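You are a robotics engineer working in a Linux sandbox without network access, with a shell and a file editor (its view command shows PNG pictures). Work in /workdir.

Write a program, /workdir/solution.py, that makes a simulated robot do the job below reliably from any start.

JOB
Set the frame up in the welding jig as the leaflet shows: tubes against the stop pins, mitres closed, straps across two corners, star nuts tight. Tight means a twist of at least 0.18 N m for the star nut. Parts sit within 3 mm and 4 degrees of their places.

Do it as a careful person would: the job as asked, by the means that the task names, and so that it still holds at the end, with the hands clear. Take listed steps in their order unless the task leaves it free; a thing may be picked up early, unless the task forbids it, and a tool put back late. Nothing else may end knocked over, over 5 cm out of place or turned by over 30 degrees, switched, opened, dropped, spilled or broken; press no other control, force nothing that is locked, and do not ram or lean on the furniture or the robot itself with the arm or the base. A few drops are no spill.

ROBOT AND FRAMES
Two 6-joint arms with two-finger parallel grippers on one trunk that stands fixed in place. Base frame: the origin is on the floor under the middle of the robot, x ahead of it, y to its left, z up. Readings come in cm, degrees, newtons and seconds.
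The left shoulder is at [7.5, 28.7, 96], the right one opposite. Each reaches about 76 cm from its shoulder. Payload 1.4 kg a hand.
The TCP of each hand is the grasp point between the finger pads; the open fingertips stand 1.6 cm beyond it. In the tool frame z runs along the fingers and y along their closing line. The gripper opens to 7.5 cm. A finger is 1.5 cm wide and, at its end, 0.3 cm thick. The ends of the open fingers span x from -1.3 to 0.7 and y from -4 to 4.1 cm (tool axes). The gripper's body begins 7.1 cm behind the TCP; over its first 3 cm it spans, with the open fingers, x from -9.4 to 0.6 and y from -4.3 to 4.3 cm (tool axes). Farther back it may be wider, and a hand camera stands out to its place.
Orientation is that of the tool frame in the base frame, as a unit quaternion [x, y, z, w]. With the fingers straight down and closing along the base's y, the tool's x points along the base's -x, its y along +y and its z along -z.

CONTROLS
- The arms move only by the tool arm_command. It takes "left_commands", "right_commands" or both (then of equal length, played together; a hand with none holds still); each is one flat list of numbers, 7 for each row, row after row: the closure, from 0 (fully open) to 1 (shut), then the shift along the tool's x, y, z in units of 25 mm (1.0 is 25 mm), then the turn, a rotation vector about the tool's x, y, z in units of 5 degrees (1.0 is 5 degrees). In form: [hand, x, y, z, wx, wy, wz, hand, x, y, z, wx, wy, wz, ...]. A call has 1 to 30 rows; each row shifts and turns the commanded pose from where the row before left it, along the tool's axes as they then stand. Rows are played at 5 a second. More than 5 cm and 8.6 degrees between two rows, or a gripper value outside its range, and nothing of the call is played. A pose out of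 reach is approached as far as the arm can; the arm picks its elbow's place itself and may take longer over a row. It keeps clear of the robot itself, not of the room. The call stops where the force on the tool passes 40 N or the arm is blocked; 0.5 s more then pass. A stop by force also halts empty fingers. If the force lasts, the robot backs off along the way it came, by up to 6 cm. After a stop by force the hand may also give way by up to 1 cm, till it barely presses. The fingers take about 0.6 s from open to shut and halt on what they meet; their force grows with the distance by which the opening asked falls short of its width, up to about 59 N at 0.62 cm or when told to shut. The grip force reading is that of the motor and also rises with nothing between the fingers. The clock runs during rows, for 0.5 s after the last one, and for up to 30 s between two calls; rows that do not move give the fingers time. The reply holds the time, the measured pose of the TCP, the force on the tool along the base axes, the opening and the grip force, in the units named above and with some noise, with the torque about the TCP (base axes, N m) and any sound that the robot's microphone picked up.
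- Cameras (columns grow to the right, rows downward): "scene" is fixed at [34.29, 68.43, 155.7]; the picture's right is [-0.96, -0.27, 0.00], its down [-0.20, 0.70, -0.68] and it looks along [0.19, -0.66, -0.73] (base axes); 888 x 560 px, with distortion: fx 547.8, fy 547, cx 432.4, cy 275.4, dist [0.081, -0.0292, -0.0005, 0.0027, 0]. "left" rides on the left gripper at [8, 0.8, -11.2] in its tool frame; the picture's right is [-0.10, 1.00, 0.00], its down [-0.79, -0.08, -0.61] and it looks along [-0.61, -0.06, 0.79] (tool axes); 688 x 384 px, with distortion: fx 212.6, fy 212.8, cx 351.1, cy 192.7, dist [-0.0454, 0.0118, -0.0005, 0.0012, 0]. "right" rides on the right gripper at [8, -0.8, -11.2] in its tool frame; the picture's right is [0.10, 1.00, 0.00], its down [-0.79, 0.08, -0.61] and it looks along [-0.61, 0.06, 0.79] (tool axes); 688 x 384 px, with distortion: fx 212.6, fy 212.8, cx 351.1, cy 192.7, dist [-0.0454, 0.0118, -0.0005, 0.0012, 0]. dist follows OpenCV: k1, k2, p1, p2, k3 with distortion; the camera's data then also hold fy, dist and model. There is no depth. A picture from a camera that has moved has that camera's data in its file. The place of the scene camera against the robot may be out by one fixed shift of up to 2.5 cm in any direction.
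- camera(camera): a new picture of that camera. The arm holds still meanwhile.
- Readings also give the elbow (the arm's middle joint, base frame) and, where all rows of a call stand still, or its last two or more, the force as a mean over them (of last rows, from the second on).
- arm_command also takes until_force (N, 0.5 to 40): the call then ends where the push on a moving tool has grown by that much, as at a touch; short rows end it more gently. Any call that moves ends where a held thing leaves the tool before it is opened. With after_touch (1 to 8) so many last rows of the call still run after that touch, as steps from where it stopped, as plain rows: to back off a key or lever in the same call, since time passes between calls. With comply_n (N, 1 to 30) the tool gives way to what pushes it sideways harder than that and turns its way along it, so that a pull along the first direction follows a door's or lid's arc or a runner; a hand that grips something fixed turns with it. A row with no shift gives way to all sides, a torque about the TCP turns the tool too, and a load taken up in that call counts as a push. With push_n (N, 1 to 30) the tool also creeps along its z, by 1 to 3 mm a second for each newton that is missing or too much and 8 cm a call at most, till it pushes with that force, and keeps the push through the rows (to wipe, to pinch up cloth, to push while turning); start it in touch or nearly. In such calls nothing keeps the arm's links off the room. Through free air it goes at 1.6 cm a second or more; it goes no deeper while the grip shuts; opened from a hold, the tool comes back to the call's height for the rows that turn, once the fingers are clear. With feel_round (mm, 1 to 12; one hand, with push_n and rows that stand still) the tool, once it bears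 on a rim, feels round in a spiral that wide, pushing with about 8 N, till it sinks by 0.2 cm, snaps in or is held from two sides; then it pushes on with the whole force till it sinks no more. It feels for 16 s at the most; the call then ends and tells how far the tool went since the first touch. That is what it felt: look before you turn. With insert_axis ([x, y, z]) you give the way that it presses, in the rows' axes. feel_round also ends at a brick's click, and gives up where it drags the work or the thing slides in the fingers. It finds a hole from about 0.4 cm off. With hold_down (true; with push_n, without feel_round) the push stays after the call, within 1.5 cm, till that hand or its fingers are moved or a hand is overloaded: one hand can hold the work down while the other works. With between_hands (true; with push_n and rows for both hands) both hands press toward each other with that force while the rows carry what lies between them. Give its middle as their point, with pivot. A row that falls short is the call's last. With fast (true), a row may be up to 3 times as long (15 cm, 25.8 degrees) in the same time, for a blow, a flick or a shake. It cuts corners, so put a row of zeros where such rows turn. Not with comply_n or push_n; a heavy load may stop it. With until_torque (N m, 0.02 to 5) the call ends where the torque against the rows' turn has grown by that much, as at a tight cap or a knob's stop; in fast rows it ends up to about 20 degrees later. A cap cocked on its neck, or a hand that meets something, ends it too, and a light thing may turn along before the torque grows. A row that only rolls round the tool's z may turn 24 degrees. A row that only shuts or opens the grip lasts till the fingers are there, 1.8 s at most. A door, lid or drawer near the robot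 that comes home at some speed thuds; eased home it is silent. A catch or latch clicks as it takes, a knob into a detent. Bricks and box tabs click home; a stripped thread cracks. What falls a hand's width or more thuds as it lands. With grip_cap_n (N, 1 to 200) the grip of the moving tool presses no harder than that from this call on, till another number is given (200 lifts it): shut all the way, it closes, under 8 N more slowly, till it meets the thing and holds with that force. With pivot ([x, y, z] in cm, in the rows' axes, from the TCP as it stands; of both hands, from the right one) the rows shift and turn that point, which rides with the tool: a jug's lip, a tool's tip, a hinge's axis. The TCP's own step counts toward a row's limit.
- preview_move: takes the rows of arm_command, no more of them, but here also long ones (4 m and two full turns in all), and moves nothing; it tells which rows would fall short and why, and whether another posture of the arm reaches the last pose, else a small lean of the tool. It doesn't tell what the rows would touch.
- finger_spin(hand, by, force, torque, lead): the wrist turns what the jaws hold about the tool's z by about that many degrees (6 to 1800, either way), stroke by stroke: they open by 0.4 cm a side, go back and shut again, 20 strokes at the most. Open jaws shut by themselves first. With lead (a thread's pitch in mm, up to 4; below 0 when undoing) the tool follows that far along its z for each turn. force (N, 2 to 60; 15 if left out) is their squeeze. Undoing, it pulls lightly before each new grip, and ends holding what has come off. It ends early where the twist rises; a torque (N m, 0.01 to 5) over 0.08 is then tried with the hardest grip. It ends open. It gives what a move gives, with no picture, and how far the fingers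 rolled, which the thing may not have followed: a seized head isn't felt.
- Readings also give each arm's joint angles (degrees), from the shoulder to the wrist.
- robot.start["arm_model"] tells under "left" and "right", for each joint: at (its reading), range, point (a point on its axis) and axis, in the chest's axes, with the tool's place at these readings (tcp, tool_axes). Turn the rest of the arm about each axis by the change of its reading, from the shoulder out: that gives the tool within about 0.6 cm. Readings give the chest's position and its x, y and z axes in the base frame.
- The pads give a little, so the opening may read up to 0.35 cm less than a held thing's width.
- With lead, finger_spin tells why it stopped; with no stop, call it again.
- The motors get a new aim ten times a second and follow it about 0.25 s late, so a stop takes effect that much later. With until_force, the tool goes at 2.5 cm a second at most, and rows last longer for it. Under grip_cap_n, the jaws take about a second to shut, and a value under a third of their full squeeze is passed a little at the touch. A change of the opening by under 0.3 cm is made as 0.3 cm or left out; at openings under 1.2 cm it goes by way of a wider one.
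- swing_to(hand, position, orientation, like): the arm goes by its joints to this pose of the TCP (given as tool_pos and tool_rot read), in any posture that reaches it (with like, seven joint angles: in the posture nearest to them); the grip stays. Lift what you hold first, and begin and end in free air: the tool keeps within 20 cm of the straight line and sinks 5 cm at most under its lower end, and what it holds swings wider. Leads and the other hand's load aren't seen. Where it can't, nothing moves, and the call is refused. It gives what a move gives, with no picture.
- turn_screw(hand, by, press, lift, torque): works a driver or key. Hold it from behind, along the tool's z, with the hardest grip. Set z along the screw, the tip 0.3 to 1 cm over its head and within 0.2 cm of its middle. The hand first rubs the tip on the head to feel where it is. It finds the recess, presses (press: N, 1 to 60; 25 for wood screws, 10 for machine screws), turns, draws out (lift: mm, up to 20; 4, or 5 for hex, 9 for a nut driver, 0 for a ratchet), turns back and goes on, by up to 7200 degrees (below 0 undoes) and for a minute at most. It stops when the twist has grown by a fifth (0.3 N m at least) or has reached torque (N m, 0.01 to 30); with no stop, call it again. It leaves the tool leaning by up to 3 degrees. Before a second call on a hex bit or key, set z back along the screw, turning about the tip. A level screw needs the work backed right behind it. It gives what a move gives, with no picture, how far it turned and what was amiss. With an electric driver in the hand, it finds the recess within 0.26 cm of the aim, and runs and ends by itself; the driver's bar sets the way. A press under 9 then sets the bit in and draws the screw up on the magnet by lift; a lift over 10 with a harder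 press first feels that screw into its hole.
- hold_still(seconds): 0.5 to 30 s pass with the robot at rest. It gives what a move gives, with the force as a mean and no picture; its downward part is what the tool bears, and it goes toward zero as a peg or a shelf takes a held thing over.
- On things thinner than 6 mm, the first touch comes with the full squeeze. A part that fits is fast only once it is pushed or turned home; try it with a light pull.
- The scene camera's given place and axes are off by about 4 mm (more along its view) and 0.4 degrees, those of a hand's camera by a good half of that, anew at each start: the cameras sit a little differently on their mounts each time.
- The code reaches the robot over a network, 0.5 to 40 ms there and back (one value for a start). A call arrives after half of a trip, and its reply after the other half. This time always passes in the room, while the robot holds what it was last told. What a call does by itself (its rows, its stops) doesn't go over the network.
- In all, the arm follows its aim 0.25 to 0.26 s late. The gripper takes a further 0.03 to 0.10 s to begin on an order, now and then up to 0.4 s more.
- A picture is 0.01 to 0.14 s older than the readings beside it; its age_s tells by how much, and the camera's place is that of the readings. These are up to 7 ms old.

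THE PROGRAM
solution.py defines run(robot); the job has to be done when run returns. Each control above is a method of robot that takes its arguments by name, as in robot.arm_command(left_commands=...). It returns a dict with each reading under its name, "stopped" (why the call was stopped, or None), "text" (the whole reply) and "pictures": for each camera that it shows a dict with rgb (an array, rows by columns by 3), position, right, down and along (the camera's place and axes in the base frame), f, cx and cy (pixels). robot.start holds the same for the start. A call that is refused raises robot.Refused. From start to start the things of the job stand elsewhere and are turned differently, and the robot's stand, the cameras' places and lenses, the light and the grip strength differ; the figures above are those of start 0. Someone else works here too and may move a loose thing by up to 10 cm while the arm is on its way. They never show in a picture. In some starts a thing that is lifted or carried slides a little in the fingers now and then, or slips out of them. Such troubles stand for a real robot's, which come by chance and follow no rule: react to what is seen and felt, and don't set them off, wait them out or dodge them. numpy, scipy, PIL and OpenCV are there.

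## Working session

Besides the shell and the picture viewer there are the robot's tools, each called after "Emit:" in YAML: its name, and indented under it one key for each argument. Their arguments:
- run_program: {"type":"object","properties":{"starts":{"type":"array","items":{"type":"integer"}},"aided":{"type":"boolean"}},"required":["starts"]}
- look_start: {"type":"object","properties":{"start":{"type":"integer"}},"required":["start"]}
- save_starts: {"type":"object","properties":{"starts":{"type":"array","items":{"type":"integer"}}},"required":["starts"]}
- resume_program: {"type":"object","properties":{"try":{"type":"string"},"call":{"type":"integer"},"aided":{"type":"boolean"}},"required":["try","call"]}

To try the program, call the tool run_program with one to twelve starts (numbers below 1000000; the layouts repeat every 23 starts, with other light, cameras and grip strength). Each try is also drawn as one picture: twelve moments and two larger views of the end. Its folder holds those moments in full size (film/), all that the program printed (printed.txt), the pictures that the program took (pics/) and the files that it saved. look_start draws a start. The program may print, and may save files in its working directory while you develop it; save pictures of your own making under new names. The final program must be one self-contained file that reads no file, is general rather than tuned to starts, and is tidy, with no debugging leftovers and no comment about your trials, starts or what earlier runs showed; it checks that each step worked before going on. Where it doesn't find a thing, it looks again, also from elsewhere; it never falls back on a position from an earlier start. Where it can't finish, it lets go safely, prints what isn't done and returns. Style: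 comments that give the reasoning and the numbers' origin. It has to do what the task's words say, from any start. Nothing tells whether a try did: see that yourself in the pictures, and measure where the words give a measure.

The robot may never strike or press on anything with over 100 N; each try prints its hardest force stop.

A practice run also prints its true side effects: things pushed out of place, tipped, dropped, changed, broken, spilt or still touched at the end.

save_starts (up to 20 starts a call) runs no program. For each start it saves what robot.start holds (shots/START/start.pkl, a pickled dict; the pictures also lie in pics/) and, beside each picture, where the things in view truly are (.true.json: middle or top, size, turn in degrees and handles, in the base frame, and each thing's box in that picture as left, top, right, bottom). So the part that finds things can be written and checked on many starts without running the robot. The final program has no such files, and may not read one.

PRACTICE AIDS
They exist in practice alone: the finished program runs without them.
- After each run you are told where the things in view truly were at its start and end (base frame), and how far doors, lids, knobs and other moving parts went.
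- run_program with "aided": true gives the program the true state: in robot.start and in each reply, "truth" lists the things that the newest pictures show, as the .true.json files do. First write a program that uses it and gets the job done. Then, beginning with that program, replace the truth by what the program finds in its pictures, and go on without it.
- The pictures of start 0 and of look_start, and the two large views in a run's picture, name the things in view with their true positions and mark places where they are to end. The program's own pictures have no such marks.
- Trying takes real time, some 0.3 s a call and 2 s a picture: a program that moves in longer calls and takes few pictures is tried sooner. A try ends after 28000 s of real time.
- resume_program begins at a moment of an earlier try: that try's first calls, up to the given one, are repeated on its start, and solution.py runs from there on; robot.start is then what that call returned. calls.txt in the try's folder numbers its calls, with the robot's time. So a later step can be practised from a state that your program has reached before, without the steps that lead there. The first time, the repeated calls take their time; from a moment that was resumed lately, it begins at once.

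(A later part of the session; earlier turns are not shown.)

```bash
cd /workdir; cat src/00_head.py src/10_parts.py src/15_hand.py
```

```text
"""Sets a mitred frame up in the welding jig: pins, tubes, straps, star nuts.

Lengths are in cm and angles in degrees.  All places are given in the jig's frame: its
origin is on the table under the plate's middle, x points away from the yellow edge,
y to the left and z up.  The plate's grid of holes is the yardstick: every picture of a
hand camera that shows it corrects that arm's model.
"""
from collections import namedtuple

import cv2
import numpy as np
from scipy import ndimage
from scipy.linalg import block_diag
from scipy.spatial import ConvexHull
from scipy.spatial.transform import Rotation

DEG = np.pi / 180
UP = np.array([0.0, 0.0, 1.0])


class Trouble(Exception):
    """A step did not go as planned; the caller looks again and tries anew."""


class Stopped(Trouble):
    """The robot ended a move early."""


# ---------------------------------------------------------------- poses

def turn(axis, angle):
    """Rotation matrices about the x, y or z axis (0, 1, 2), for any array of angles."""
    c, s = np.cos(np.multiply(angle, DEG)), np.sin(np.multiply(angle, DEG))
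    i, j = (axis + 1) % 3, (axis + 2) % 3
    R = np.zeros(np.shape(angle) + (3, 3))
    R[..., axis, axis], R[..., i, i], R[..., j, j], R[..., i, j], R[..., j, i] = 1, c, c, -s, s
    return R


def pose(R=np.eye(3), p=(0, 0, 0)):
    T = np.zeros(np.broadcast_shapes(np.shape(R)[:-2], np.shape(p)[:-1]) + (4, 4))
    T[..., :3, :3], T[..., :3, 3], T[..., 3, 3] = R, p, 1
    return T


def inverse(T):
    return np.linalg.inv(T)


def apply(T, points):
    """Points carried by a pose; for an array of poses, all the points by each."""
    shift = T[:3, 3] if T.ndim == 2 else T[..., None, :3, 3]
    return np.asarray(points) @ np.swapaxes(T[..., :3, :3], -1, -2) + shift


def shifted(T, shift):
    return pose(T[..., :3, :3], T[..., :3, 3] + shift)


def nudged(T, step):
    """T shifted by step[:3] and turned about its own origin by the rotation vector step[3:]."""
    R = cv2.Rodrigues(np.asarray(step[3:], float) * DEG)[0]
    return pose(R @ T[:3, :3], T[:3, 3] + step[:3])


def gap(A, B):
    """The step that nudges A onto B."""
    spin = Rotation.from_matrix(B[:3, :3] @ A[:3, :3].T).as_rotvec(degrees=True)
    return np.r_[B[:3, 3] - A[:3, 3], spin]


def norm(v):
    return np.linalg.norm(v, axis=-1)


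def unit(v):
    return v / np.maximum(norm(v), 1e-9)[..., None]


def most_like(poses, T):
    """The pose that is turned least from T."""
    return poses[(poses[:, :3, :3] * T[:3, :3]).sum((1, 2)).argmax()]


def heading(v):
    return np.degrees(np.arctan2(v[1], v[0]))


def wrap(angle, period=360):
    return (angle + period / 2) % period - period / 2


def flat(x, y, z, yaw=0.0):
    return pose(turn(2, yaw), (x, y, z))


def circle(count):
    """Unit vectors evenly round the z axis."""
    return turn(2, np.arange(count) * 360 / count)[:, :, 0]


def pointing(yaw, lean=0.0, toward=0.0):
    """Fingers down, turned by yaw, then their tips swung out by lean toward a heading."""
    return turn(2, toward) @ turn(1, -lean) @ turn(2, yaw - toward) @ turn(1, 180)


def eased(count):
    """Shares of a way, the last being 1, in steps that are half as long at both ends."""
    share = np.arange(1, count + 1) / count
    return 0.5 * share + 0.5 * share ** 2 * (3 - 2 * share)


def slopes(function, count, step=1e-3):
    """A function's value at zero and its Jacobian there."""
    value = function(np.zeros(count))
    return value, np.stack([(function(e) - value) / step for e in np.eye(count) * step], -1)


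# ---------------------------------------------------------------- the jig and its parts

SQUARE = [(1, 1), (-1, 1), (-1, -1), (1, -1)]


def at_height(outline, z):
    return np.c_[outline, np.full(len(outline), z)]


def planes_round(corners):
    """The faces of the corners' convex hull, as rows of outward normal and offset."""
    return np.unique(ConvexHull(corners).equations.round(4), axis=0)


def rounded(length, width, radius):
    arcs = circle(16)[:, :2].reshape(4, 4, 2)
    arcs = np.concatenate([arcs, np.roll(arcs, -1, 0)[:, :1]], 1)
    middles = np.multiply(SQUARE, (length / 2 - radius, width / 2 - radius))
    return (middles[:, None] + radius * arcs).reshape(-1, 2)


def mitred(length):
    """A tube from above, its long side toward +y."""
    return [(length / 2, 1), (-length / 2, 1), (2 - length / 2, -1), (length / 2 - 2, -1)]


def divided(corners):
    """A closed outline with its sides cut into pieces of 0.5 cm at most: one look at a picture for each."""
    corners = np.array(corners, float)[:, :2]
    return np.vstack([np.linspace(a, b, int(norm(b - a) / 0.5) + 1, endpoint=False)
                      for a, b in zip(corners, np.roll(corners, -1, 0))])


def rim(outline, z):
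    """The pieces of an anticlockwise outline at the height z, as (points, outward, along)."""
    after = np.roll(outline, -1, 0)
    along = at_height(unit(after - outline), 0)
    return np.stack([at_height((outline + after) / 2, z), np.cross(along, UP), along])


class Face:
    """A flat side by which a thing is known: its outline at the height z and circles (radius, z), rolled about x."""

    def __init__(self, corners, z, circles=(), roll=0):
        R = turn(0, roll)
        self.normal, self.rim = R[:, 2], rim(divided(corners), z) @ R.T
        self.circles = np.concatenate([np.zeros((3, 0, 3))] + [
            np.stack([circle(12) * radius + height * UP, circle(12), np.cross(UP, circle(12))])
            for radius, height in circles], 1) @ R.T


class Prism:
    """An outline in x and y (anticlockwise), drawn out from the height low to high."""

    def __init__(self, corners, low, high):
        corners = np.array(corners, float)[:, :2]
        self.outline, self.low, self.high = divided(corners), low, high
        self.corners = np.vstack([at_height(corners, low), at_height(corners, high)])
        self.points = np.vstack([at_height(self.outline, low), at_height(self.outline, high)])
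        self.planes, self.rim = planes_round(self.corners), rim(self.outline, high)

    def edges(self, eye):
        """All pieces of edge that face the eye, like rim as (points, outward, along)."""
        middle, normal, along = self.rim
        front, found = ((eye - middle) * normal).sum(1) > 0, []
        for z, way in ((self.high, 1), (self.low, -1)):
            if (eye[2] - z) * way > 0:
                found.append(np.stack([at_height(middle[:, :2], z), normal, along]))
            else:
                found.append(np.stack([at_height(middle[:, :2], z), way * UP + 0 * normal, along])[:, front])
        for z in np.arange(self.low + 0.25, self.high - 0.2, 0.25):
            found.append(np.stack([at_height(self.outline, z), normal + np.roll(normal, 1, 0),
                                   UP + 0 * normal])[:, front != np.roll(front, 1)])
        return np.concatenate(found, 1)

    def blocks(self, eye, points):
        """Which of the points the prism hides from the eye; its outer 0.5 mm do not count."""
        a = self.planes[:, :3] @ eye + self.planes[:, 3] + 0.05
        b = points @ self.planes[:, :3].T + self.planes[:, 3] + 0.05
        share = a / np.where(a == b, 1e-9, a - b)
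        return np.where(a > b, share, 0).max(1, initial=0) < np.where(a > b, 1, share).min(1, initial=1)


class Kind:
    """A sort of thing: its prisms (the first has its colour), the faces that may lie on top, and its weight in N."""

    def __init__(self, name, count, tint, prisms, faces=(), period=360, weight=0.0, bore=0.0):
        self.name, self.count, self.tint, self.prisms, self.period = name, count, tint, prisms, period
        self.weight, self.bore = weight, bore
        self.top, self.bottom = prisms[0].high, min(prism.low for prism in prisms)
        self.points = np.vstack([prism.points for prism in prisms])
        self.faces = faces or [Face(prisms[0].outline, self.top)]


def tube(name, length, weight):
    """A square tube; rolled over, it shows its long or its short wall."""
    walls = [Face(np.multiply(SQUARE, (wall / 2, 1)), 1, roll=roll) for wall, roll in ((length, -90), (length - 4, 90))]
    return Kind(name, 2, "grey", [Prism(mitred(length), -1, 1)], [Face(mitred(length), 1)] + walls, weight=weight)


class Part:
    """A thing at its pose T; put tells that a hand has laid it there."""

    def __init__(self, kind, T, put=False):
        self.kind, self.T, self.put = kind, T, put

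    @property
    def place(self):
        return self.T[:3, 3]

    def distance(self, points):
        """How far the points lie outside the part's first prism; below 0 inside it."""
        planes = self.kind.prisms[0].planes
        return (apply(inverse(self.T), points) @ planes[:, :3].T + planes[:, 3]).max(-1)

    def hides(self, eye, points):
        back = inverse(self.T)
        return np.any([prism.blocks(apply(back, eye), apply(back, points)) for prism in self.kind.prisms], 0)


# All sizes were measured in the hand cameras' pictures, against the holes' pitch of 5 cm.
TABLE_HEIGHT = 74.0
PLATE_TOP, PLATE_HALF, HOLE_RADIUS = 2.6, (10.0, 15.0), 0.8
STUDS = np.array([(-2.5, 7.5), (2.5, -7.5)])
# The holes' rims are eased, so their dark begins 0.4 mm under the plate's top.
HOLES = np.array([(x, y, PLATE_TOP - 0.04) for x in np.arange(-7.5, 8, 5) for y in np.arange(-12.5, 13, 5)
                  if norm(STUDS - (x, y)).min() > 1])
STUD_TOP = PLATE_TOP + 4.7
NUT_WIDTH = 3.75
STAR = circle(36) * (1.67 + 0.22 * np.cos(np.arange(36) * 60 * DEG))[:, None]
BAR = rounded(9.75, 2.15, 0.87)

# A pin's head is 2.4 cm high; its chamfers make it look a little lower.
PIN = Kind("stop pin", 4, "red", [Prism(circle(24) * 1.24, -1.13, 1.17), Prism(circle(16) * 0.76, -3.2, -1.13)],
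           period=15, weight=1.4)
LONG, SHORT = TUBES = tube("long tube", 22.35, 2.7), tube("short tube", 12.35, 1.4)
STRAP = Kind("strap", 2, "yellow", [Prism(BAR, -0.5, 0.5)], [Face(BAR, 0.5, [(0.48, 0.5)])], 180, weight=1.5, bore=0.48)
NUT = Kind("star nut", 2, "grey", [Prism(STAR, -0.05, 1.05), Prism(circle(12) * 0.9, -1.05, -0.05)],
           [Face(STAR, 1.05, [(0.38, 1.05), (0.66, 1.05)]), Face(STAR, 0.05, [(0.38, 1.05), (0.9, 1.05)], 180)], 60, bore=0.66)
HOLDER = Kind("pin holder", 1, "green", [Prism(rounded(20.8, 5.6, 0.6), -1.2, 1.2)], period=180)
PLATE = Kind("plate", 1, "grey", [Prism(rounded(2 * PLATE_HALF[0], 2 * PLATE_HALF[1], 0.3), 0, PLATE_TOP)])
STUD = Kind("stud", 2, "grey", [Prism(circle(8) * 0.42, PLATE_TOP + 1.3, STUD_TOP),
                                Prism(circle(6) * 0.8, PLATE_TOP, PLATE_TOP + 1.3)])
STUD.points = np.vstack([at_height(circle(8)[:, :2] * 0.42, z) for z in np.arange(STUD_TOP, PLATE_TOP, -0.8)]
                        + [STUD.prisms[1].points])
JIG = [Part(PLATE, pose())] + [Part(STUD, flat(*stud, 0)) for stud in STUDS]


# ---------------------------------------------------------------- the hand's shape

FULL_OPENING, FINGERTIP = 7.5, 1.6
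# A finger as the hand's camera shows it, from tip to root, in the tool's frame: the height
# z, where its back edge lies in x, and its thickness.  Its front edge stays at x = 0.6.
FINGER = np.array([(1.6, -0.44, 0.30), (0, -1.83, 0.52), (-2, -3.08, 1.09), (-4, -6.0, 1.97),
                   (-5.3, -9.3, 2.45), (-6.6, -9.3, 2.75)])
FINGER_FRONT = 0.6


def box(*spans):
    return np.array(np.meshgrid(*spans)).reshape(3, -1).T


def hand_solids(opening):
    """The corners of the convex pieces that the fingers and the gripper's body consist of."""
    sections = [box((back, FINGER_FRONT), (opening / 2, opening / 2 + thick), z) for z, back, thick in FINGER]
    pieces = [np.vstack(sections[:3]), np.vstack(sections[2:])]
    return pieces + [piece * (1, -1, 1) for piece in pieces] + [box((-9.4, 0.7), (-4.6, 4.6), (-6.6, -20))]


def finger_points(opening):
    """Points over both fingers, the tips first, so close that no stud passes between them."""
    points = []
    for z in np.r_[FINGERTIP:-3:-0.4, -3.5:-7:-0.8]:
        back, thick = (np.interp(-z, -FINGER[:, 0], FINGER[:, k]) for k in (1, 2))
        across = np.linspace(back, FINGER_FRONT, int((FINGER_FRONT - back) / 1.1) + 2)
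        points.append(box(across, np.outer((1, -1), (opening / 2, opening / 2 + thick)).ravel(), z))
    return np.vstack(points)


# The gripper's body, and the camera, which sits at (8, -11.2) and looks 37.6 degrees toward
# the fingers.  Their lowest edges were felt out on the bench with the hand leaning both ways.
BODY_POINTS = np.vstack([box(np.linspace(-10.2, 1.2, 11), np.linspace(-5, 5, 9), -6.3),
                         box((-10.2, 1.2), np.linspace(-5, 5, 9), (-8, -10)),
                         box(np.linspace(-1.8, 1.8, 4), np.linspace(-2.6, 2.6, 5), (-2.2, -0.9, 0.4, 1.6))
                         @ turn(1, 37.6) + (8, 0, -11.2)])


def hand_points(opening):
    return np.vstack([finger_points(opening), BODY_POINTS])


def finger_outline(opening):
    """The fingers' edges that the camera sees against the room: (points, outward, along)."""
    z, back, thick = FINGER[::-1].T
    front_z, back_z = np.linspace(1.1, -5, 22), np.linspace(1.3, -2, 14)
    front = np.c_[np.full(22, FINGER_FRONT), opening / 2 + np.interp(front_z, z, thick), front_z]
    rear = np.c_[np.interp(back_z, z, back), np.full(14, opening / 2), back_z]
    edges = np.array([np.r_[front, rear], np.repeat([(0, 1, 0), (0, -1, 0)], (22, 14), 0),
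                      unit(np.r_[np.gradient(front, axis=0), np.gradient(rear, axis=0)])])
    return np.concatenate([edges, edges * (1, -1, 1)], 1)
```

```bash
cd /workdir; cat src/20_view.py src/25_find.py
```

```text
# ---------------------------------------------------------------- pictures

class View:
    """A picture with its lens and its camera's pose T (axes: right, down, along)."""

    def __init__(self, picture):
        self.K = np.array([[picture["f"], 0, picture["cx"]], [0, picture["fy"], picture["cy"]], [0, 0, 1]])
        self.dist = np.array(picture["dist"], float)
        axes = np.array([picture["right"], picture["down"], picture["along"]]).T
        self.T = pose(Rotation.from_matrix(axes).as_matrix(), picture["position"])
        self.rgb = cv2.GaussianBlur(picture["rgb"].astype(np.float32), (0, 0), 0.7)
        self.grey = self.rgb.mean(-1)
        self.free = np.ones(self.grey.shape, np.float32)     # 0 where the hand itself shows

    def project(self, points, T=None):
        T = self.T if T is None else T
        c = (points - T[:3, 3]) @ T[:3, :3]
        depth = np.maximum(c[..., 2], 1e-3)
        # The lens formula folds back far outside the picture, so such points are held off.
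        x, y = np.clip(c[..., 0] / depth, -2.5, 2.5), np.clip(c[..., 1] / depth, -2.5, 2.5)
        k1, k2, p1, p2, k3 = self.dist
        r = x * x + y * y
        gain = 1 + r * (k1 + r * (k2 + r * k3))
        u = x * gain + 2 * p1 * x * y + p2 * (r + 2 * x * x)
        v = y * gain + 2 * p2 * x * y + p1 * (r + 2 * y * y)
        return np.stack([self.K[0, 0] * u + self.K[0, 2], self.K[1, 1] * v + self.K[1, 2]], -1)

    def rays(self, pixels):
        n = cv2.undistortPointsIter(np.array(pixels, float).reshape(-1, 1, 2), self.K, self.dist,
                                    None, None, (cv2.TERM_CRITERIA_COUNT, 20, 0)).reshape(-1, 2)
        return unit(np.c_[n, np.ones(len(n))] @ self.T[:3, :3].T)

    def ground(self, pixels, z):
        """Where the pixels' rays meet the level z."""
        d = self.rays(pixels)
        return self.T[:3, 3] + d * ((z - self.T[2, 3]) / np.minimum(d[:, 2], -1e-3))[:, None]

    @staticmethod
    def sample(image, pixels):
        """The image between its pixels; 0 outside."""
        if not pixels.size:
            return np.zeros(pixels.shape[:-1] + image.shape[2:])
        uv = pixels.astype(np.float32).reshape(-1, pixels.shape[-2], 2)
        out = cv2.remap(image, uv[..., 0], uv[..., 1], cv2.INTER_LINEAR)
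        return out.reshape(pixels.shape[:-1] + image.shape[2:])

    def paint(self, image, solids, T, margin):
        """Blanks an image where convex solids show, and so many pixels round them."""
        for corners in solids:
            outline = cv2.convexHull(np.rint(self.project(corners, T)).astype(np.int32))
            cv2.fillConvexPoly(image, outline, 0)
            cv2.polylines(image, [outline], True, 0, 2 * margin)

    def sees(self, points):
        return self.sample(self.free, self.project(points)) > 0.99

    def doubt_at(self, point):
        """The covariance with which the error of the camera's pose displaces a point."""
        lever = np.c_[np.eye(3), np.cross(np.eye(3), point - self.T[:3, 3]).T * DEG]
        return lever @ self.doubt @ lever.T + 0.02 ** 2 * np.eye(3)


def grid(middle, reach, z, step):
    """A field of points at the level z, for looking at a picture as if from above."""
    x, y = np.meshgrid(*(m + np.arange(-r, r + 1e-6, step) for m, r in zip(middle, np.broadcast_to(reach, 2))),
                       indexing="ij")
    return np.stack([x, y, np.full_like(x, z)], -1)


def find_edges(view, image, points, outward, along, reach, T=None, darker=False):
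    """Seeks, across each piece of outline, the steepest rise of the image toward the outside.

    In a colour image a change either way counts, but only a fall where darker is true.
    Returns the pixels found, the outline's normals in the picture and the rise per pixel.
    """
    uv = view.project(points, T)
    tangent = unit(view.project(points + 0.01 * along, T) - uv)
    normal = tangent[:, ::-1] * (1, -1)
    normal *= np.sign(((view.project(points + 0.01 * outward, T) - uv) * normal).sum(1))[:, None]
    steps = np.arange(-reach - 1.5, reach + 1.51, 0.5)
    line = uv[:, None] + steps[:, None] * normal[:, None]
    profile = sum(view.sample(image, line + side * tangent[:, None]) for side in (-0.7, 0, 0.7)) / 3
    rise = 2 * ndimage.gaussian_filter1d(profile, 1.2, axis=1, order=1, mode="nearest")
    if rise.ndim == 3:
        rise = norm(rise) * ((rise.sum(-1) < 0) | ~np.reshape(darker, (-1, 1)))
    clear = ndimage.minimum_filter1d(view.sample(view.free, line), 7, axis=1, mode="nearest") > 0.99
    peak = (rise[:, 1:-1] > rise[:, :-2]) & (rise[:, 1:-1] >= rise[:, 2:]) & clear[:, 1:-1]
    merit = peak * rise[:, 1:-1] * np.exp(-0.5 * (steps[1:-1] / reach) ** 2)
    i, k = np.arange(len(uv)), merit.argmax(1) + 1
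    a, b, c = rise[i, k - 1], rise[i, k], rise[i, k + 1]
    offset = steps[k] + 0.25 * np.clip((a - c) / np.minimum(a - 2 * b + c, -1e-9), -2, 2)
    return uv + offset[:, None] * normal, normal, np.where(merit.max(1) > 0, b, 0)


def robust_step(misses, jacobian, weights, prior, drift, scale):
    """Least squares that discounts misses beyond scale pixels.

    prior is the information on the unknowns beforehand, drift how far they have left their
    prior mean.  Returns the step, the information that the misses add and their weights.
    """
    step = np.zeros(jacobian.shape[1])
    for _ in range(6):
        w = weights / (1 + ((misses + jacobian @ step) / scale) ** 2) ** 1.5
        info = (jacobian * w[:, None]).T @ jacobian
        step = -np.linalg.solve(info + prior, jacobian.T @ (w * misses) + prior @ drift)
    return step, info, w


# ---------------------------------------------------------------- seeing the plate

def dark_spots(view, middle, reach, z):
    """Places at the level z that are darker than a ring round them, as the holes are."""
    points = grid(middle, reach, z, 0.2)
    uv = view.project(points)
    shade = cv2.GaussianBlur(np.log(view.sample(view.grey, uv) + 6), (0, 0), 1.7)
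    ring = np.stack([np.roll(shade, tuple(d), (0, 1)) for d in np.rint(circle(8)[:, :2] * 7).astype(int)])
    depth = (np.sort(ring, 0)[1] - shade) * (ndimage.minimum_filter(view.sample(view.free, uv), 9) > 0.99)
    peaks = (depth == ndimage.maximum_filter(depth, 11)) & (depth > 0.2)
    return points[peaks], uv[peaks]


def lay_grid(spots, yaws, scales, reach):
    """The best ways to lay the plate's holes on the spots: (score, yaw, scale, middle)."""
    low = spots[:, :2].min(0) - 40
    field = np.ones(np.ceil((spots[:, :2].max(0) + 40 - low) / 0.2).astype(int), np.uint8)
    field[tuple(np.rint((spots[:, :2] - low) / 0.2).astype(int).T)] = 0
    field = np.exp(-(cv2.distanceTransform(field, cv2.DIST_L2, 5) * 0.2 / 0.9) ** 2)
    ways = []
    for yaw in yaws:
        for scale in scales:
            holes = (HOLES @ turn(2, yaw).T)[:, :2] * scale
            middles = (spots[:, None, :2] - holes).reshape(-1, 2)
            middles = middles[norm(middles) < reach]
            if len(middles):
                cells = np.rint((middles[:, None] + holes - low) / 0.2).astype(int)
                score = field[cells[..., 0], cells[..., 1]].sum(1)
                ways.append((score.max(), yaw, scale, middles[score.argmax()]))
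    return sorted(ways, key=lambda way: -way[0])


def fit_spots(view, T, pixels, holes, prior):
    """Moves the camera pose T so that the holes fall on the pixels where they were seen."""
    start = T
    for scale in (12, 4, 2):
        misses, J = slopes(lambda s: (view.project(holes, nudged(T, s)) - pixels).ravel(), 6)
        T = nudged(T, robust_step(misses, J, np.ones(len(misses)), prior, gap(start, T), scale)[0])
    return T


def fit_rims(view, T, holes, expected, prior):
    """Fits the camera pose T to the holes' rims: (pose, information, holes that agree)."""
    outward = np.tile(circle(16), (len(holes), 1))
    centres = np.repeat(holes, 16, 0)
    # Blur makes dark holes look smaller, so their radius is a seventh unknown.
    prior7, widen = np.diag(np.full(7, 1 / 0.04 ** 2)), 0.0
    prior7[:6, :6] = prior
    for reach in (3, 2, 1.5):
        rims = centres + (HOLE_RADIUS + widen) * outward
        found, normal, rise = find_edges(view, view.grey, rims, outward, np.cross(UP, outward), reach, T)
        misses, J = slopes(lambda s: ((view.project(rims + s[6] * outward, nudged(T, s[:6])) - found)
                                      * normal).sum(1), 7)
        step, info, w = robust_step(misses, J, np.clip(rise / 3 - 0.5, 0, 1), prior7,
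                                    np.r_[gap(expected, T), widen], reach / 2.5)
        T, widen = nudged(T, step[:6]), widen + step[6]
    info = info[:6, :6] - np.outer(info[:6, 6], info[6, :6]) / (info[6, 6] + prior7[6, 6])
    return T, info, w.reshape(-1, 16).mean(1) > 0.4


def yellow_edge(view, T):
    """How much yellower the plate's near edge is than its far edge, with the camera at T."""
    def yellowness(x):
        points = np.c_[np.full(15, x), np.linspace(-12, 12, 15), np.full(15, PLATE_TOP)]
        rgb = view.sample(view.rgb, view.project(points, T)) + 6
        return np.percentile(np.log(rgb[:, 1] / rgb[:, 2]), 70)
    return yellowness(0.3 - PLATE_HALF[0]) - yellowness(PLATE_HALF[0] - 0.6)


def search_plate(view):
    """The camera's pose over the plate, wherever on the bench that stands, or None.

    The view's own pose is the one that the robot reads, in the base frame.
    """
    z = TABLE_HEIGHT + PLATE_TOP
    spots, pixels = dark_spots(view, (52, 12), (31, 69), z)         # all that the arms can reach
    if len(spots) < 12:
        return None
    # Readings that are 6 degrees out stretch the view from above by up to a tenth.
    loose = np.diag(1 / np.array([4.0, 4, 4, 6, 6, 6]) ** 2)
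    best, most = None, 14           # a grid laid one step beside the true one explains fewer
    for _, yaw, scale, middle in lay_grid(spots, np.arange(-90, 90, 3), (0.9, 0.95, 1, 1.05, 1.1), 200)[:6]:
        for half_turn in (0, 180):
            plate = flat(*middle, z - PLATE_TOP, yaw + half_turn)
            apart = norm(apply(plate, HOLES * (scale, scale, 1))[:, None] - spots)
            near = apart.min(1) < 1.3
            T = fit_spots(view, inverse(plate) @ view.T, pixels[apart.argmin(1)[near]], HOLES[near], loose)
            T, _, agree = fit_rims(view, T, HOLES, T, loose)
            if agree.sum() > most and yellow_edge(view, T) > 0.3:
                best, most = T, agree.sum()
    return best


def sight_plate(view, holes, spread):
    """Corrects view.T, whose covariance is spread, by the holes; returns the information won."""
    holes = holes[view.sees(holes)]
    # Holes that are seen flatter than 14 degrees are slits of two pixels or so.
    holes = holes[unit(view.T[:3, 3] - holes)[:, 2] > 0.25]
    if len(holes) < 3:
        return None
    prior, T = inverse(spread), view.T
    spots, pixels = dark_spots(view, (0, 0), 17, PLATE_TOP)
    ways = lay_grid(spots, (-3, -1.5, 0, 1.5, 3), (1,), 2.3) if len(spots) else []   # under half a pitch
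    if ways and ways[0][0] > 2.5:
        apart = norm(apply(flat(*ways[0][3], 0, ways[0][1]), holes)[:, None] - spots)
        near = apart.min(1) < 1.0
        if near.sum() >= 3:
            T = fit_spots(view, T, pixels[apart.argmin(1)[near]], holes[near], prior / 4)
    T, _, agree = fit_rims(view, T, holes, view.T, prior)
    if agree.sum() < 3:
        return None
    view.T, info, agree = fit_rims(view, T, holes[agree], view.T, prior)
    view.holes = int(agree.sum())
    return info




# ---------------------------------------------------------------- seeing the parts

def ramp(value, low, high):
    return np.clip((value - low) / (high - low), 0, 1)


def hues(rgb):
    """Log ratios red/green and green/blue, which light and shade hardly change."""
    return -np.diff(np.log(rgb + 8))


def wood_hue(view):
    """The hues of the bench round the plate: the reference that takes out a camera's colour cast."""
    points = grid((2, 0), (14, 30), 0, 1.0)
    points = points[(abs(points[..., :2]) > np.add(PLATE_HALF, 2)).any(-1) & view.sees(points)]
    return np.median(hues(view.sample(view.rgb, view.project(points))), 0)


def tint_maps(view, wood):
    """How red, yellow, green and grey each pixel is, from 0 to 1.

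    The ramps lie about half way between the wood's hues and those of the parts in glare.
    """
    warm, sunny = np.moveaxis(hues(cv2.GaussianBlur(view.rgb, (0, 0), 0.6)) - wood, -1, 0)
    red, green = ramp(warm, 0.22, 0.45), ramp(-warm, 0.28, 0.42)
    neither = (1 - red) * (1 - green)
    return {"red": red, "green": green, "grey": ramp(-sunny, 0.07, 0.17) * neither, "light": np.log(view.grey + 8),
            "yellow": ramp(sunny - 0.6 * warm, 0.12, 0.24) * ramp(sunny, 0, 0.1) * neither}


def detail(eye, points):
    """Pixels to the cm on a level surface, in its foreshortened direction (the lens has f = 212)."""
    way = eye - points
    return 212 * np.maximum(way[..., 2], 0) / (way ** 2).sum(-1)


def in_sight(view, points, others):
    """Which points show in the picture, hidden neither by the hand nor by other things."""
    seen, eye = view.sees(points), view.T[:3, 3]
    for other in others:
        if seen.any() and norm(other.place - points.mean(0)) < 24:
            seen &= ~other.hides(eye, points)
    return seen


def find_seams(view, points, outward, along):
    """Seeks a thin dark line between two tubes across each point: how far out it begins, and how wide it is.

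    A seam is about 70 % dark, so its width follows from the light that it swallows.  It counts
    as wide where there is no tube on both sides of it.
    """
    across = np.arange(-0.6, 0.61, 0.05)
    lines = points[:, None] + across[:, None] * outward[:, None]
    shade = sum(view.sample(view.grey, view.project(lines + side * along[:, None])) + 1 for side in (-0.15, 0, 0.15))
    ends = shade[:, [0, -1]]
    dark = np.maximum(0.99 - shade / ends.min(1)[:, None], 1e-6)
    width = np.where(ends.max(1) < 1.3 * ends.min(1), dark.sum(1) * 0.05 / 0.7, 1)
    return dark ** 2 @ across / (dark ** 2).sum(1) - width / 2, width


def outline_misses(view, part, others, reach):
    """Compares a part's edges with a picture: their misses in pixels, slopes and weights.

    Of flat things only the upper face counts, as their sides mirror the bench; a pin or a fallen
    nut shows all its edges.  An edge counts where the part's own colour lies just inside it.
    """
    kind, camera = part.kind, inverse(part.T) @ view.T
    face = max(kind.faces, key=lambda face: face.normal @ (part.T[2, :3] + 0.7 * unit(camera[:3, 3])))
    whole = kind is PIN or kind is NUT and abs(part.T[2, 2]) < 0.95
    pieces = [prism.edges(camera[:3, 3]) for prism in kind.prisms] if whole else [face.rim]
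    if kind is not PIN and face.normal @ unit(camera[:3, 3]) > 0.3:
        pieces.append(face.circles)
    points, outward, along = np.concatenate(pieces, 1)
    world, away = apply(part.T, points), outward @ part.T[:3, :3].T
    # At a mitre, a tube ends where the dark gap begins, not where the next tube does.
    tubes = [other for other in others if other.kind in TUBES and kind in TUBES]
    apart, beyond = (np.min([np.full(len(world), 9)] + [tube.distance(world + out * away - 0.5 * UP) for tube in tubes], 0)
                     for out in (0, 0.7))
    seen = in_sight(view, world, others + [part] * bool(whole)) & ((beyond < 0) | (apart > 0.4))
    begin, width = np.zeros(len(world)), np.ones(len(world))
    if (mitre := seen & (beyond < 0)).any():
        begin[mitre], width[mitre] = find_seams(view, world[mitre], away[mitre], along[mitre] @ part.T[:3, :3].T)
    shut = width < 0.015            # where no seam shows, the tube reaches right up to the next
    begin[shut], width[shut] = apart[shut], 0.03
    if not seen.any():
        return np.zeros(0), np.zeros((0, 6)), np.zeros(0)
    found, normal, rise = find_edges(view, view.rgb, points[seen], outward[seen], along[seen], reach, camera, mitre[seen])
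    thin = width[seen] < 0.15
    found[thin], rise[thin] = view.project(world + begin[:, None] * away)[seen][thin], 100 * width[seen][thin] + 1.5
    own, world = view.sample(view.tints[kind.tint], found - 2 * normal), world[seen]
    coloured = (np.arange(len(points)) < pieces[0].shape[1])[seen]
    weight = ramp(rise, 1.5, 5) * np.where(coloured, own, 1 - own if kind is PIN else 1)
    misses = ((view.project(world + 0.01 * np.eye(4, 3, -1)[:, None]) - found) * normal).sum(-1)
    slope = (misses[1:] - misses[0]).T / 0.01
    return misses[0], np.c_[slope, np.cross(world - part.place, slope) * DEG], weight


def freedom(shift, spin, axes=np.eye(3), pivot=np.zeros(3)):
    """The information of a prior with these spreads along and about three axes through a pivot."""
    A = np.kron(np.eye(2), axes.T)
    A[:3, 3:] = axes.T @ np.cross(np.eye(3), pivot).T * DEG
    return A.T @ np.diag(1 / np.r_[shift, spin] ** 2.0) @ A


RESTING = freedom((1.5, 1.5, 0.01), (0.05, 0.05, 15))
TUMBLED = freedom((1.5, 1.5, 1), (12, 12, 15))
ON_STUD = freedom((0.03, 0.03, 0.4), (0.3, 0.3, 15))


def fit_part(views, part, others, prior=RESTING, reaches=(6, 4, 2.5, 2)):
    """The part, moved onto its edges in the pictures; each may show it displaced by its own doubt.

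    Its fit is the share of the edges in sight that are found, its seen how many are in sight,
    and its apparent pose the one in the last picture.
    """
    T, offsets = part.T, np.zeros((len(views), 3))
    if part.kind is PIN:            # a turn about its own axis does not show
        prior = prior + freedom((1e3, 1e3, 1e3), (1e3, 1e3, 0.01), T[:3, :3])
    prior = block_diag(prior, *(inverse(view.doubt_at(part.place)) for view in views))
    for reach in reaches:
        misses, J, weights = zip(*(outline_misses(view, Part(part.kind, shifted(T, offset)), others, reach)
                                   for view, offset in zip(views, offsets)))
        step, _, agree = robust_step(np.concatenate(misses), np.c_[np.vstack(J), block_diag(*(j[:, :3] for j in J))],
                                     np.concatenate(weights), prior, np.r_[gap(part.T, T), offsets.ravel()], reach / 2)
        T, offsets = nudged(T, step[:6]), offsets + step[6:].reshape(-1, 3)
    fitted = Part(part.kind, T)
    fitted.seen, fitted.apparent = len(agree), shifted(T, offsets[-1])
    fitted.share = agree.sum() / max(len(agree), 0.4 * len(part.kind.prisms[0].outline))
    # A tube that lies shifted along itself still has its long edges in place, but not its ends.
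    sideways = np.vstack(J)[:, :3] @ T[:3, :2]
    found, shown = ((sideways.T * weights) @ sideways + 20 * np.eye(2) for weights in (agree, 1))
    fitted.worst = np.linalg.eigvals(np.linalg.solve(shown, found)).real.min()
    fitted.fit = min(fitted.share, fitted.worst + 0.15)
    return fitted


def fit_either_way(views, part, others, *how):
    """Like fit_part, but a pin is also tried end for end, as its head looks the same both ways.

    Behind an upright pin there are many edges that pass for a shank, so one picture does not tell.
    """
    fitted, upright = fit_part(views, part, others, *how), abs(part.T[2, 2]) > 0.7
    if part.kind is PIN and len(views) > upright:
        flipped = fit_part(views, Part(PIN, fitted.T @ pose(turn(1, 180))), others, *how)
        chance = 0.3 if upright else 0.2        # the share of edges that is found where there are none
        if (flipped.share - chance) * flipped.seen > (fitted.share - chance) * fitted.seen + 2:
            return flipped
    return fitted


def is_there(part, caution=0.0):
    """Whether a fit is good enough.

    Round things fit from 0.4 up and 0.3 at most where they are not.  Straight edges are easier
    to see, from 0.55 up, but half of them still match when the thing is shifted along itself.
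    """
    return part.fit > (0.33 if part.kind in (PIN, NUT) else 0.45) + caution


def from_above(views, tint, points, others):
    """How much of a tint the pictures show at the points, the finer views counting more."""
    total, weights = 0, 1.0
    for view in views:
        uv, shown, free = view.project(points), view.tints[tint].copy(), view.free.copy()
        for other in others:
            solid, camera = [other.kind.prisms[0].corners], inverse(other.T) @ view.T
            if other.kind is PLATE and points[0, 0, 2] < PLATE_TOP:     # it hides what is lower
                view.paint(free, solid, camera, 1)
            elif other.kind is not PLATE and other.kind.tint == tint:   # what is known must not be found again
                view.paint(shown, solid, camera, 1)
        # A pixel's width and the doubt of the camera's pose both blur the place.
        blur = 1 / np.clip(detail(view.T[:3, 3], points), 0.01, 8) ** 2 + np.trace(view.doubt_at(points.mean((0, 1)))) / 3
        weight = view.sample(free, uv) / blur
        total, weights = total + weight * view.sample(shown, uv), weights + weight
    return (total / weights).astype(np.float32)


def stencil(outline, step, bore=0.0):
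    """A filter that gives the mean inside an outline less the mean in a band round it and in its bore."""
    half = int(norm(outline).max() / step) + 5
    inside = np.zeros((2 * half + 1,) * 2, np.uint8)
    cv2.fillPoly(inside, [np.rint((outline[:, ::-1] / step + half) * 16).astype(np.int32)], 1, shift=4)
    band = cv2.dilate(inside, np.ones((5, 5), np.uint8)) - inside
    radii = norm(grid((0, 0), half, 0, 1)) * step
    inside = cv2.erode(inside, np.ones((3, 3), np.uint8)) * (radii >= 1.2 * bore)
    band = band + 5 * (radii < 0.8 * bore)
    return (inside / inside.sum() - band / band.sum()).astype(np.float32)


def peaks(score, least, count):
    """The cells of a map's highest local maxima."""
    cells = np.argwhere((score == ndimage.maximum_filter(score, 7)) & (score > least))
    return [tuple(cell) for cell in cells[np.argsort(-score[tuple(cells.T)])[:count]]]


def over_plate(points, margin=0.0):
    return (abs(points[..., :2]) < np.add(PLATE_HALF, margin)).all(-1)


def flat_spots(views, kind, others, middle, reach, support):
    """Level poses on a support of some height at which a flat thing's top face fits its colour."""
    points = grid(middle, reach, support + kind.top - kind.bottom, 0.25)
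    shown, yaws = from_above(views, kind.tint, points, others), np.arange(0, kind.period, 3)
    if kind.tint == "grey":
        near = over_plate(points, 2.5)
        if points[0, 0, 2] > PLATE_TOP and near.any():      # the plate is grey too, but darker than a tube
            light = from_above(views, "light", points, [])
            shown[near] *= ramp(abs(light - np.median(light[near])), 0.1, 0.35)[near]
        shown -= cv2.morphologyEx(shown, cv2.MORPH_OPEN, np.ones((25, 25)))     # floor and leaflet are over 6 cm broad
    outline = at_height(kind.prisms[0].outline, 0)
    scores = np.array([cv2.filter2D(shown, -1, stencil((outline @ turn(2, yaw).T)[:, :2], 0.25, kind.bore),
                                    borderType=cv2.BORDER_REPLICATE) for yaw in yaws])
    return [flat(*points[cell][:2], support - kind.bottom, yaws[scores[:, cell[0], cell[1]].argmax()] + flip)
            for cell in peaks(scores.max(0), 0.3, 4) for flip in ((0, 180) if kind.period == 360 else (0,))]


def slanted(slant, step):
    """Turns that lean the z axis over by slant, toward all sides."""
    return list(turn(2, np.arange(0, 360, step)) @ turn(1, slant))


def flat_guesses(views, kind, others, middle, reach, dropped):
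    """Poses of a flat thing with their priors: on the bench, and once dropped also rolled over or on other things."""
    level, aslant = [np.eye(3)], [turn(1, pitch) for pitch in (-12, 0, 12)]
    if dropped and kind in TUBES:
        level += [turn(0, 90), turn(0, -90)]
        aslant = [pitched @ rolled for pitched in aslant for rolled in level]
    elif dropped and kind is NUT:   # it comes to rest on its back, on its rim, or on rim and boss
        level, aslant = level + [turn(0, 180)], slanted(20, 120) + slanted(45, 45) + slanted(90, 45) + slanted(160, 120)
    guesses = []
    for support in (0, 1.3, PLATE_TOP, PLATE_TOP + 2) if dropped else (0,):
        for T in flat_spots(views, kind, others, middle, reach, support):
            if support == 0 or support >= PLATE_TOP and over_plate(T[:3, 3]):
                guesses += [(T @ pose(R), RESTING) for R in level]
            if support or dropped and kind is NUT:
                guesses += [(T @ pose(R), TUMBLED) for R in aslant]
    return guesses


def pin_guesses(views, others, middle, reach):
    """Poses of a pin under the reddest places, with their priors."""
    upright, fallen = [np.eye(3)], slanted(90, 30) + [turn(1, 180)]
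    disc, guesses, reddest = stencil(circle(16)[:, :2] * 1.2, 0.25).clip(-0.004), [], []
    # What the pin rests on, and its head's height there.
    for ground, z, turns in ((None, 1.24, fallen), (None, 3.2, upright), (HOLDER, 3.7, upright + fallen),
                             (PLATE, PLATE_TOP + 1.2, upright + fallen), (PLATE, PLATE_TOP + 3.2, upright)):
        points = grid(middle, reach, z, 0.25)
        score = cv2.filter2D(from_above(views, "red", points, others), -1, disc)
        reddest += [(score[cell], points[cell]) for cell in peaks(score, 0.35, 1)]
        for other in others:
            if other.kind in (HOLDER, PLATE):
                inside = other.distance(points * (1, 1, 0) + UP) < -0.5
                score *= inside if other.kind is ground else ~inside
        if ground in (None, *(other.kind for other in others)):
            guesses += [(pose(R, points[cell]), RESTING) for cell in peaks(score, 0.35, 2) for R in turns]
    for _, place in sorted(reddest, key=lambda entry: -entry[0])[:2]:
        guesses += [(pose(R, place), TUMBLED) for slant in (25, 55, 85) for R in slanted(slant, 60)]
    return guesses


def finest(views, place):
    """The four views that show a place in most detail."""
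    return sorted((view for view in views if view.sees(place[None])[0]), key=lambda view: -detail(view.T[:3, 3], place))[:4]


def plausible(part, prior, others):
    """Whether a thing can be at this pose: it rests on something, and its first prism is inside nothing."""
    def apart(points, things):
        points = apply(part.T, points)
        return np.min([points[:, 2]] + [other.distance(points) for other in things])

    body = part.kind.prisms[0]
    # The middle of the thinnest part lies 5 mm deep; a stud may pass through it.
    if apart(body.points, others) < -0.4 or apart([body.corners.mean(0)], others[len(JIG):]) < 0.33:
        return False
    if prior is not ON_STUD and apart(part.kind.points, others) > 0.5:
        return False
    if prior is TUMBLED:            # it has to be clearly aslant
        return (abs(part.T[2, 1:3]).max() if part.kind in TUBES else abs(part.T[2, 2])) < np.cos(3 * DEG)
    sunk = part.kind is PIN and part.T[2, 2] > 0.9 and over_plate(part.place) and part.place[2] < PLATE_TOP + 2
    return not sunk or norm(HOLES[:, :2] - part.place[:2]).min() < 0.3


def seek(views, kind, others, guesses, caution):
    """The best fitting thing of a kind that any of the guesses leads to; or None.  Caution asks for a better fit."""
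    def merit(entry):               # more freedom always fits a little better
        return entry[0].fit - 0.12 * (entry[1] is TUMBLED)

    found = [(Part(kind, T), prior, finest(views, T[:3, 3])) for T, prior in guesses]
    for reaches, keep in (((6, 3), 5), ((3, 2, 2), 1)):
        found = [(fit_part(best, part, others, prior, (10, 7) * (prior is TUMBLED and keep > 1) + reaches), prior, best)
                 for part, prior, best in found if best]
        found = sorted((entry for entry in found if plausible(*entry[:2], others)), key=merit, reverse=True)[:keep]
    if found:
        part, prior, best = found[0]
        part = fit_either_way(best, part, others, prior, (2,))
        return part if is_there(part, 0.05 + caution) else None
```

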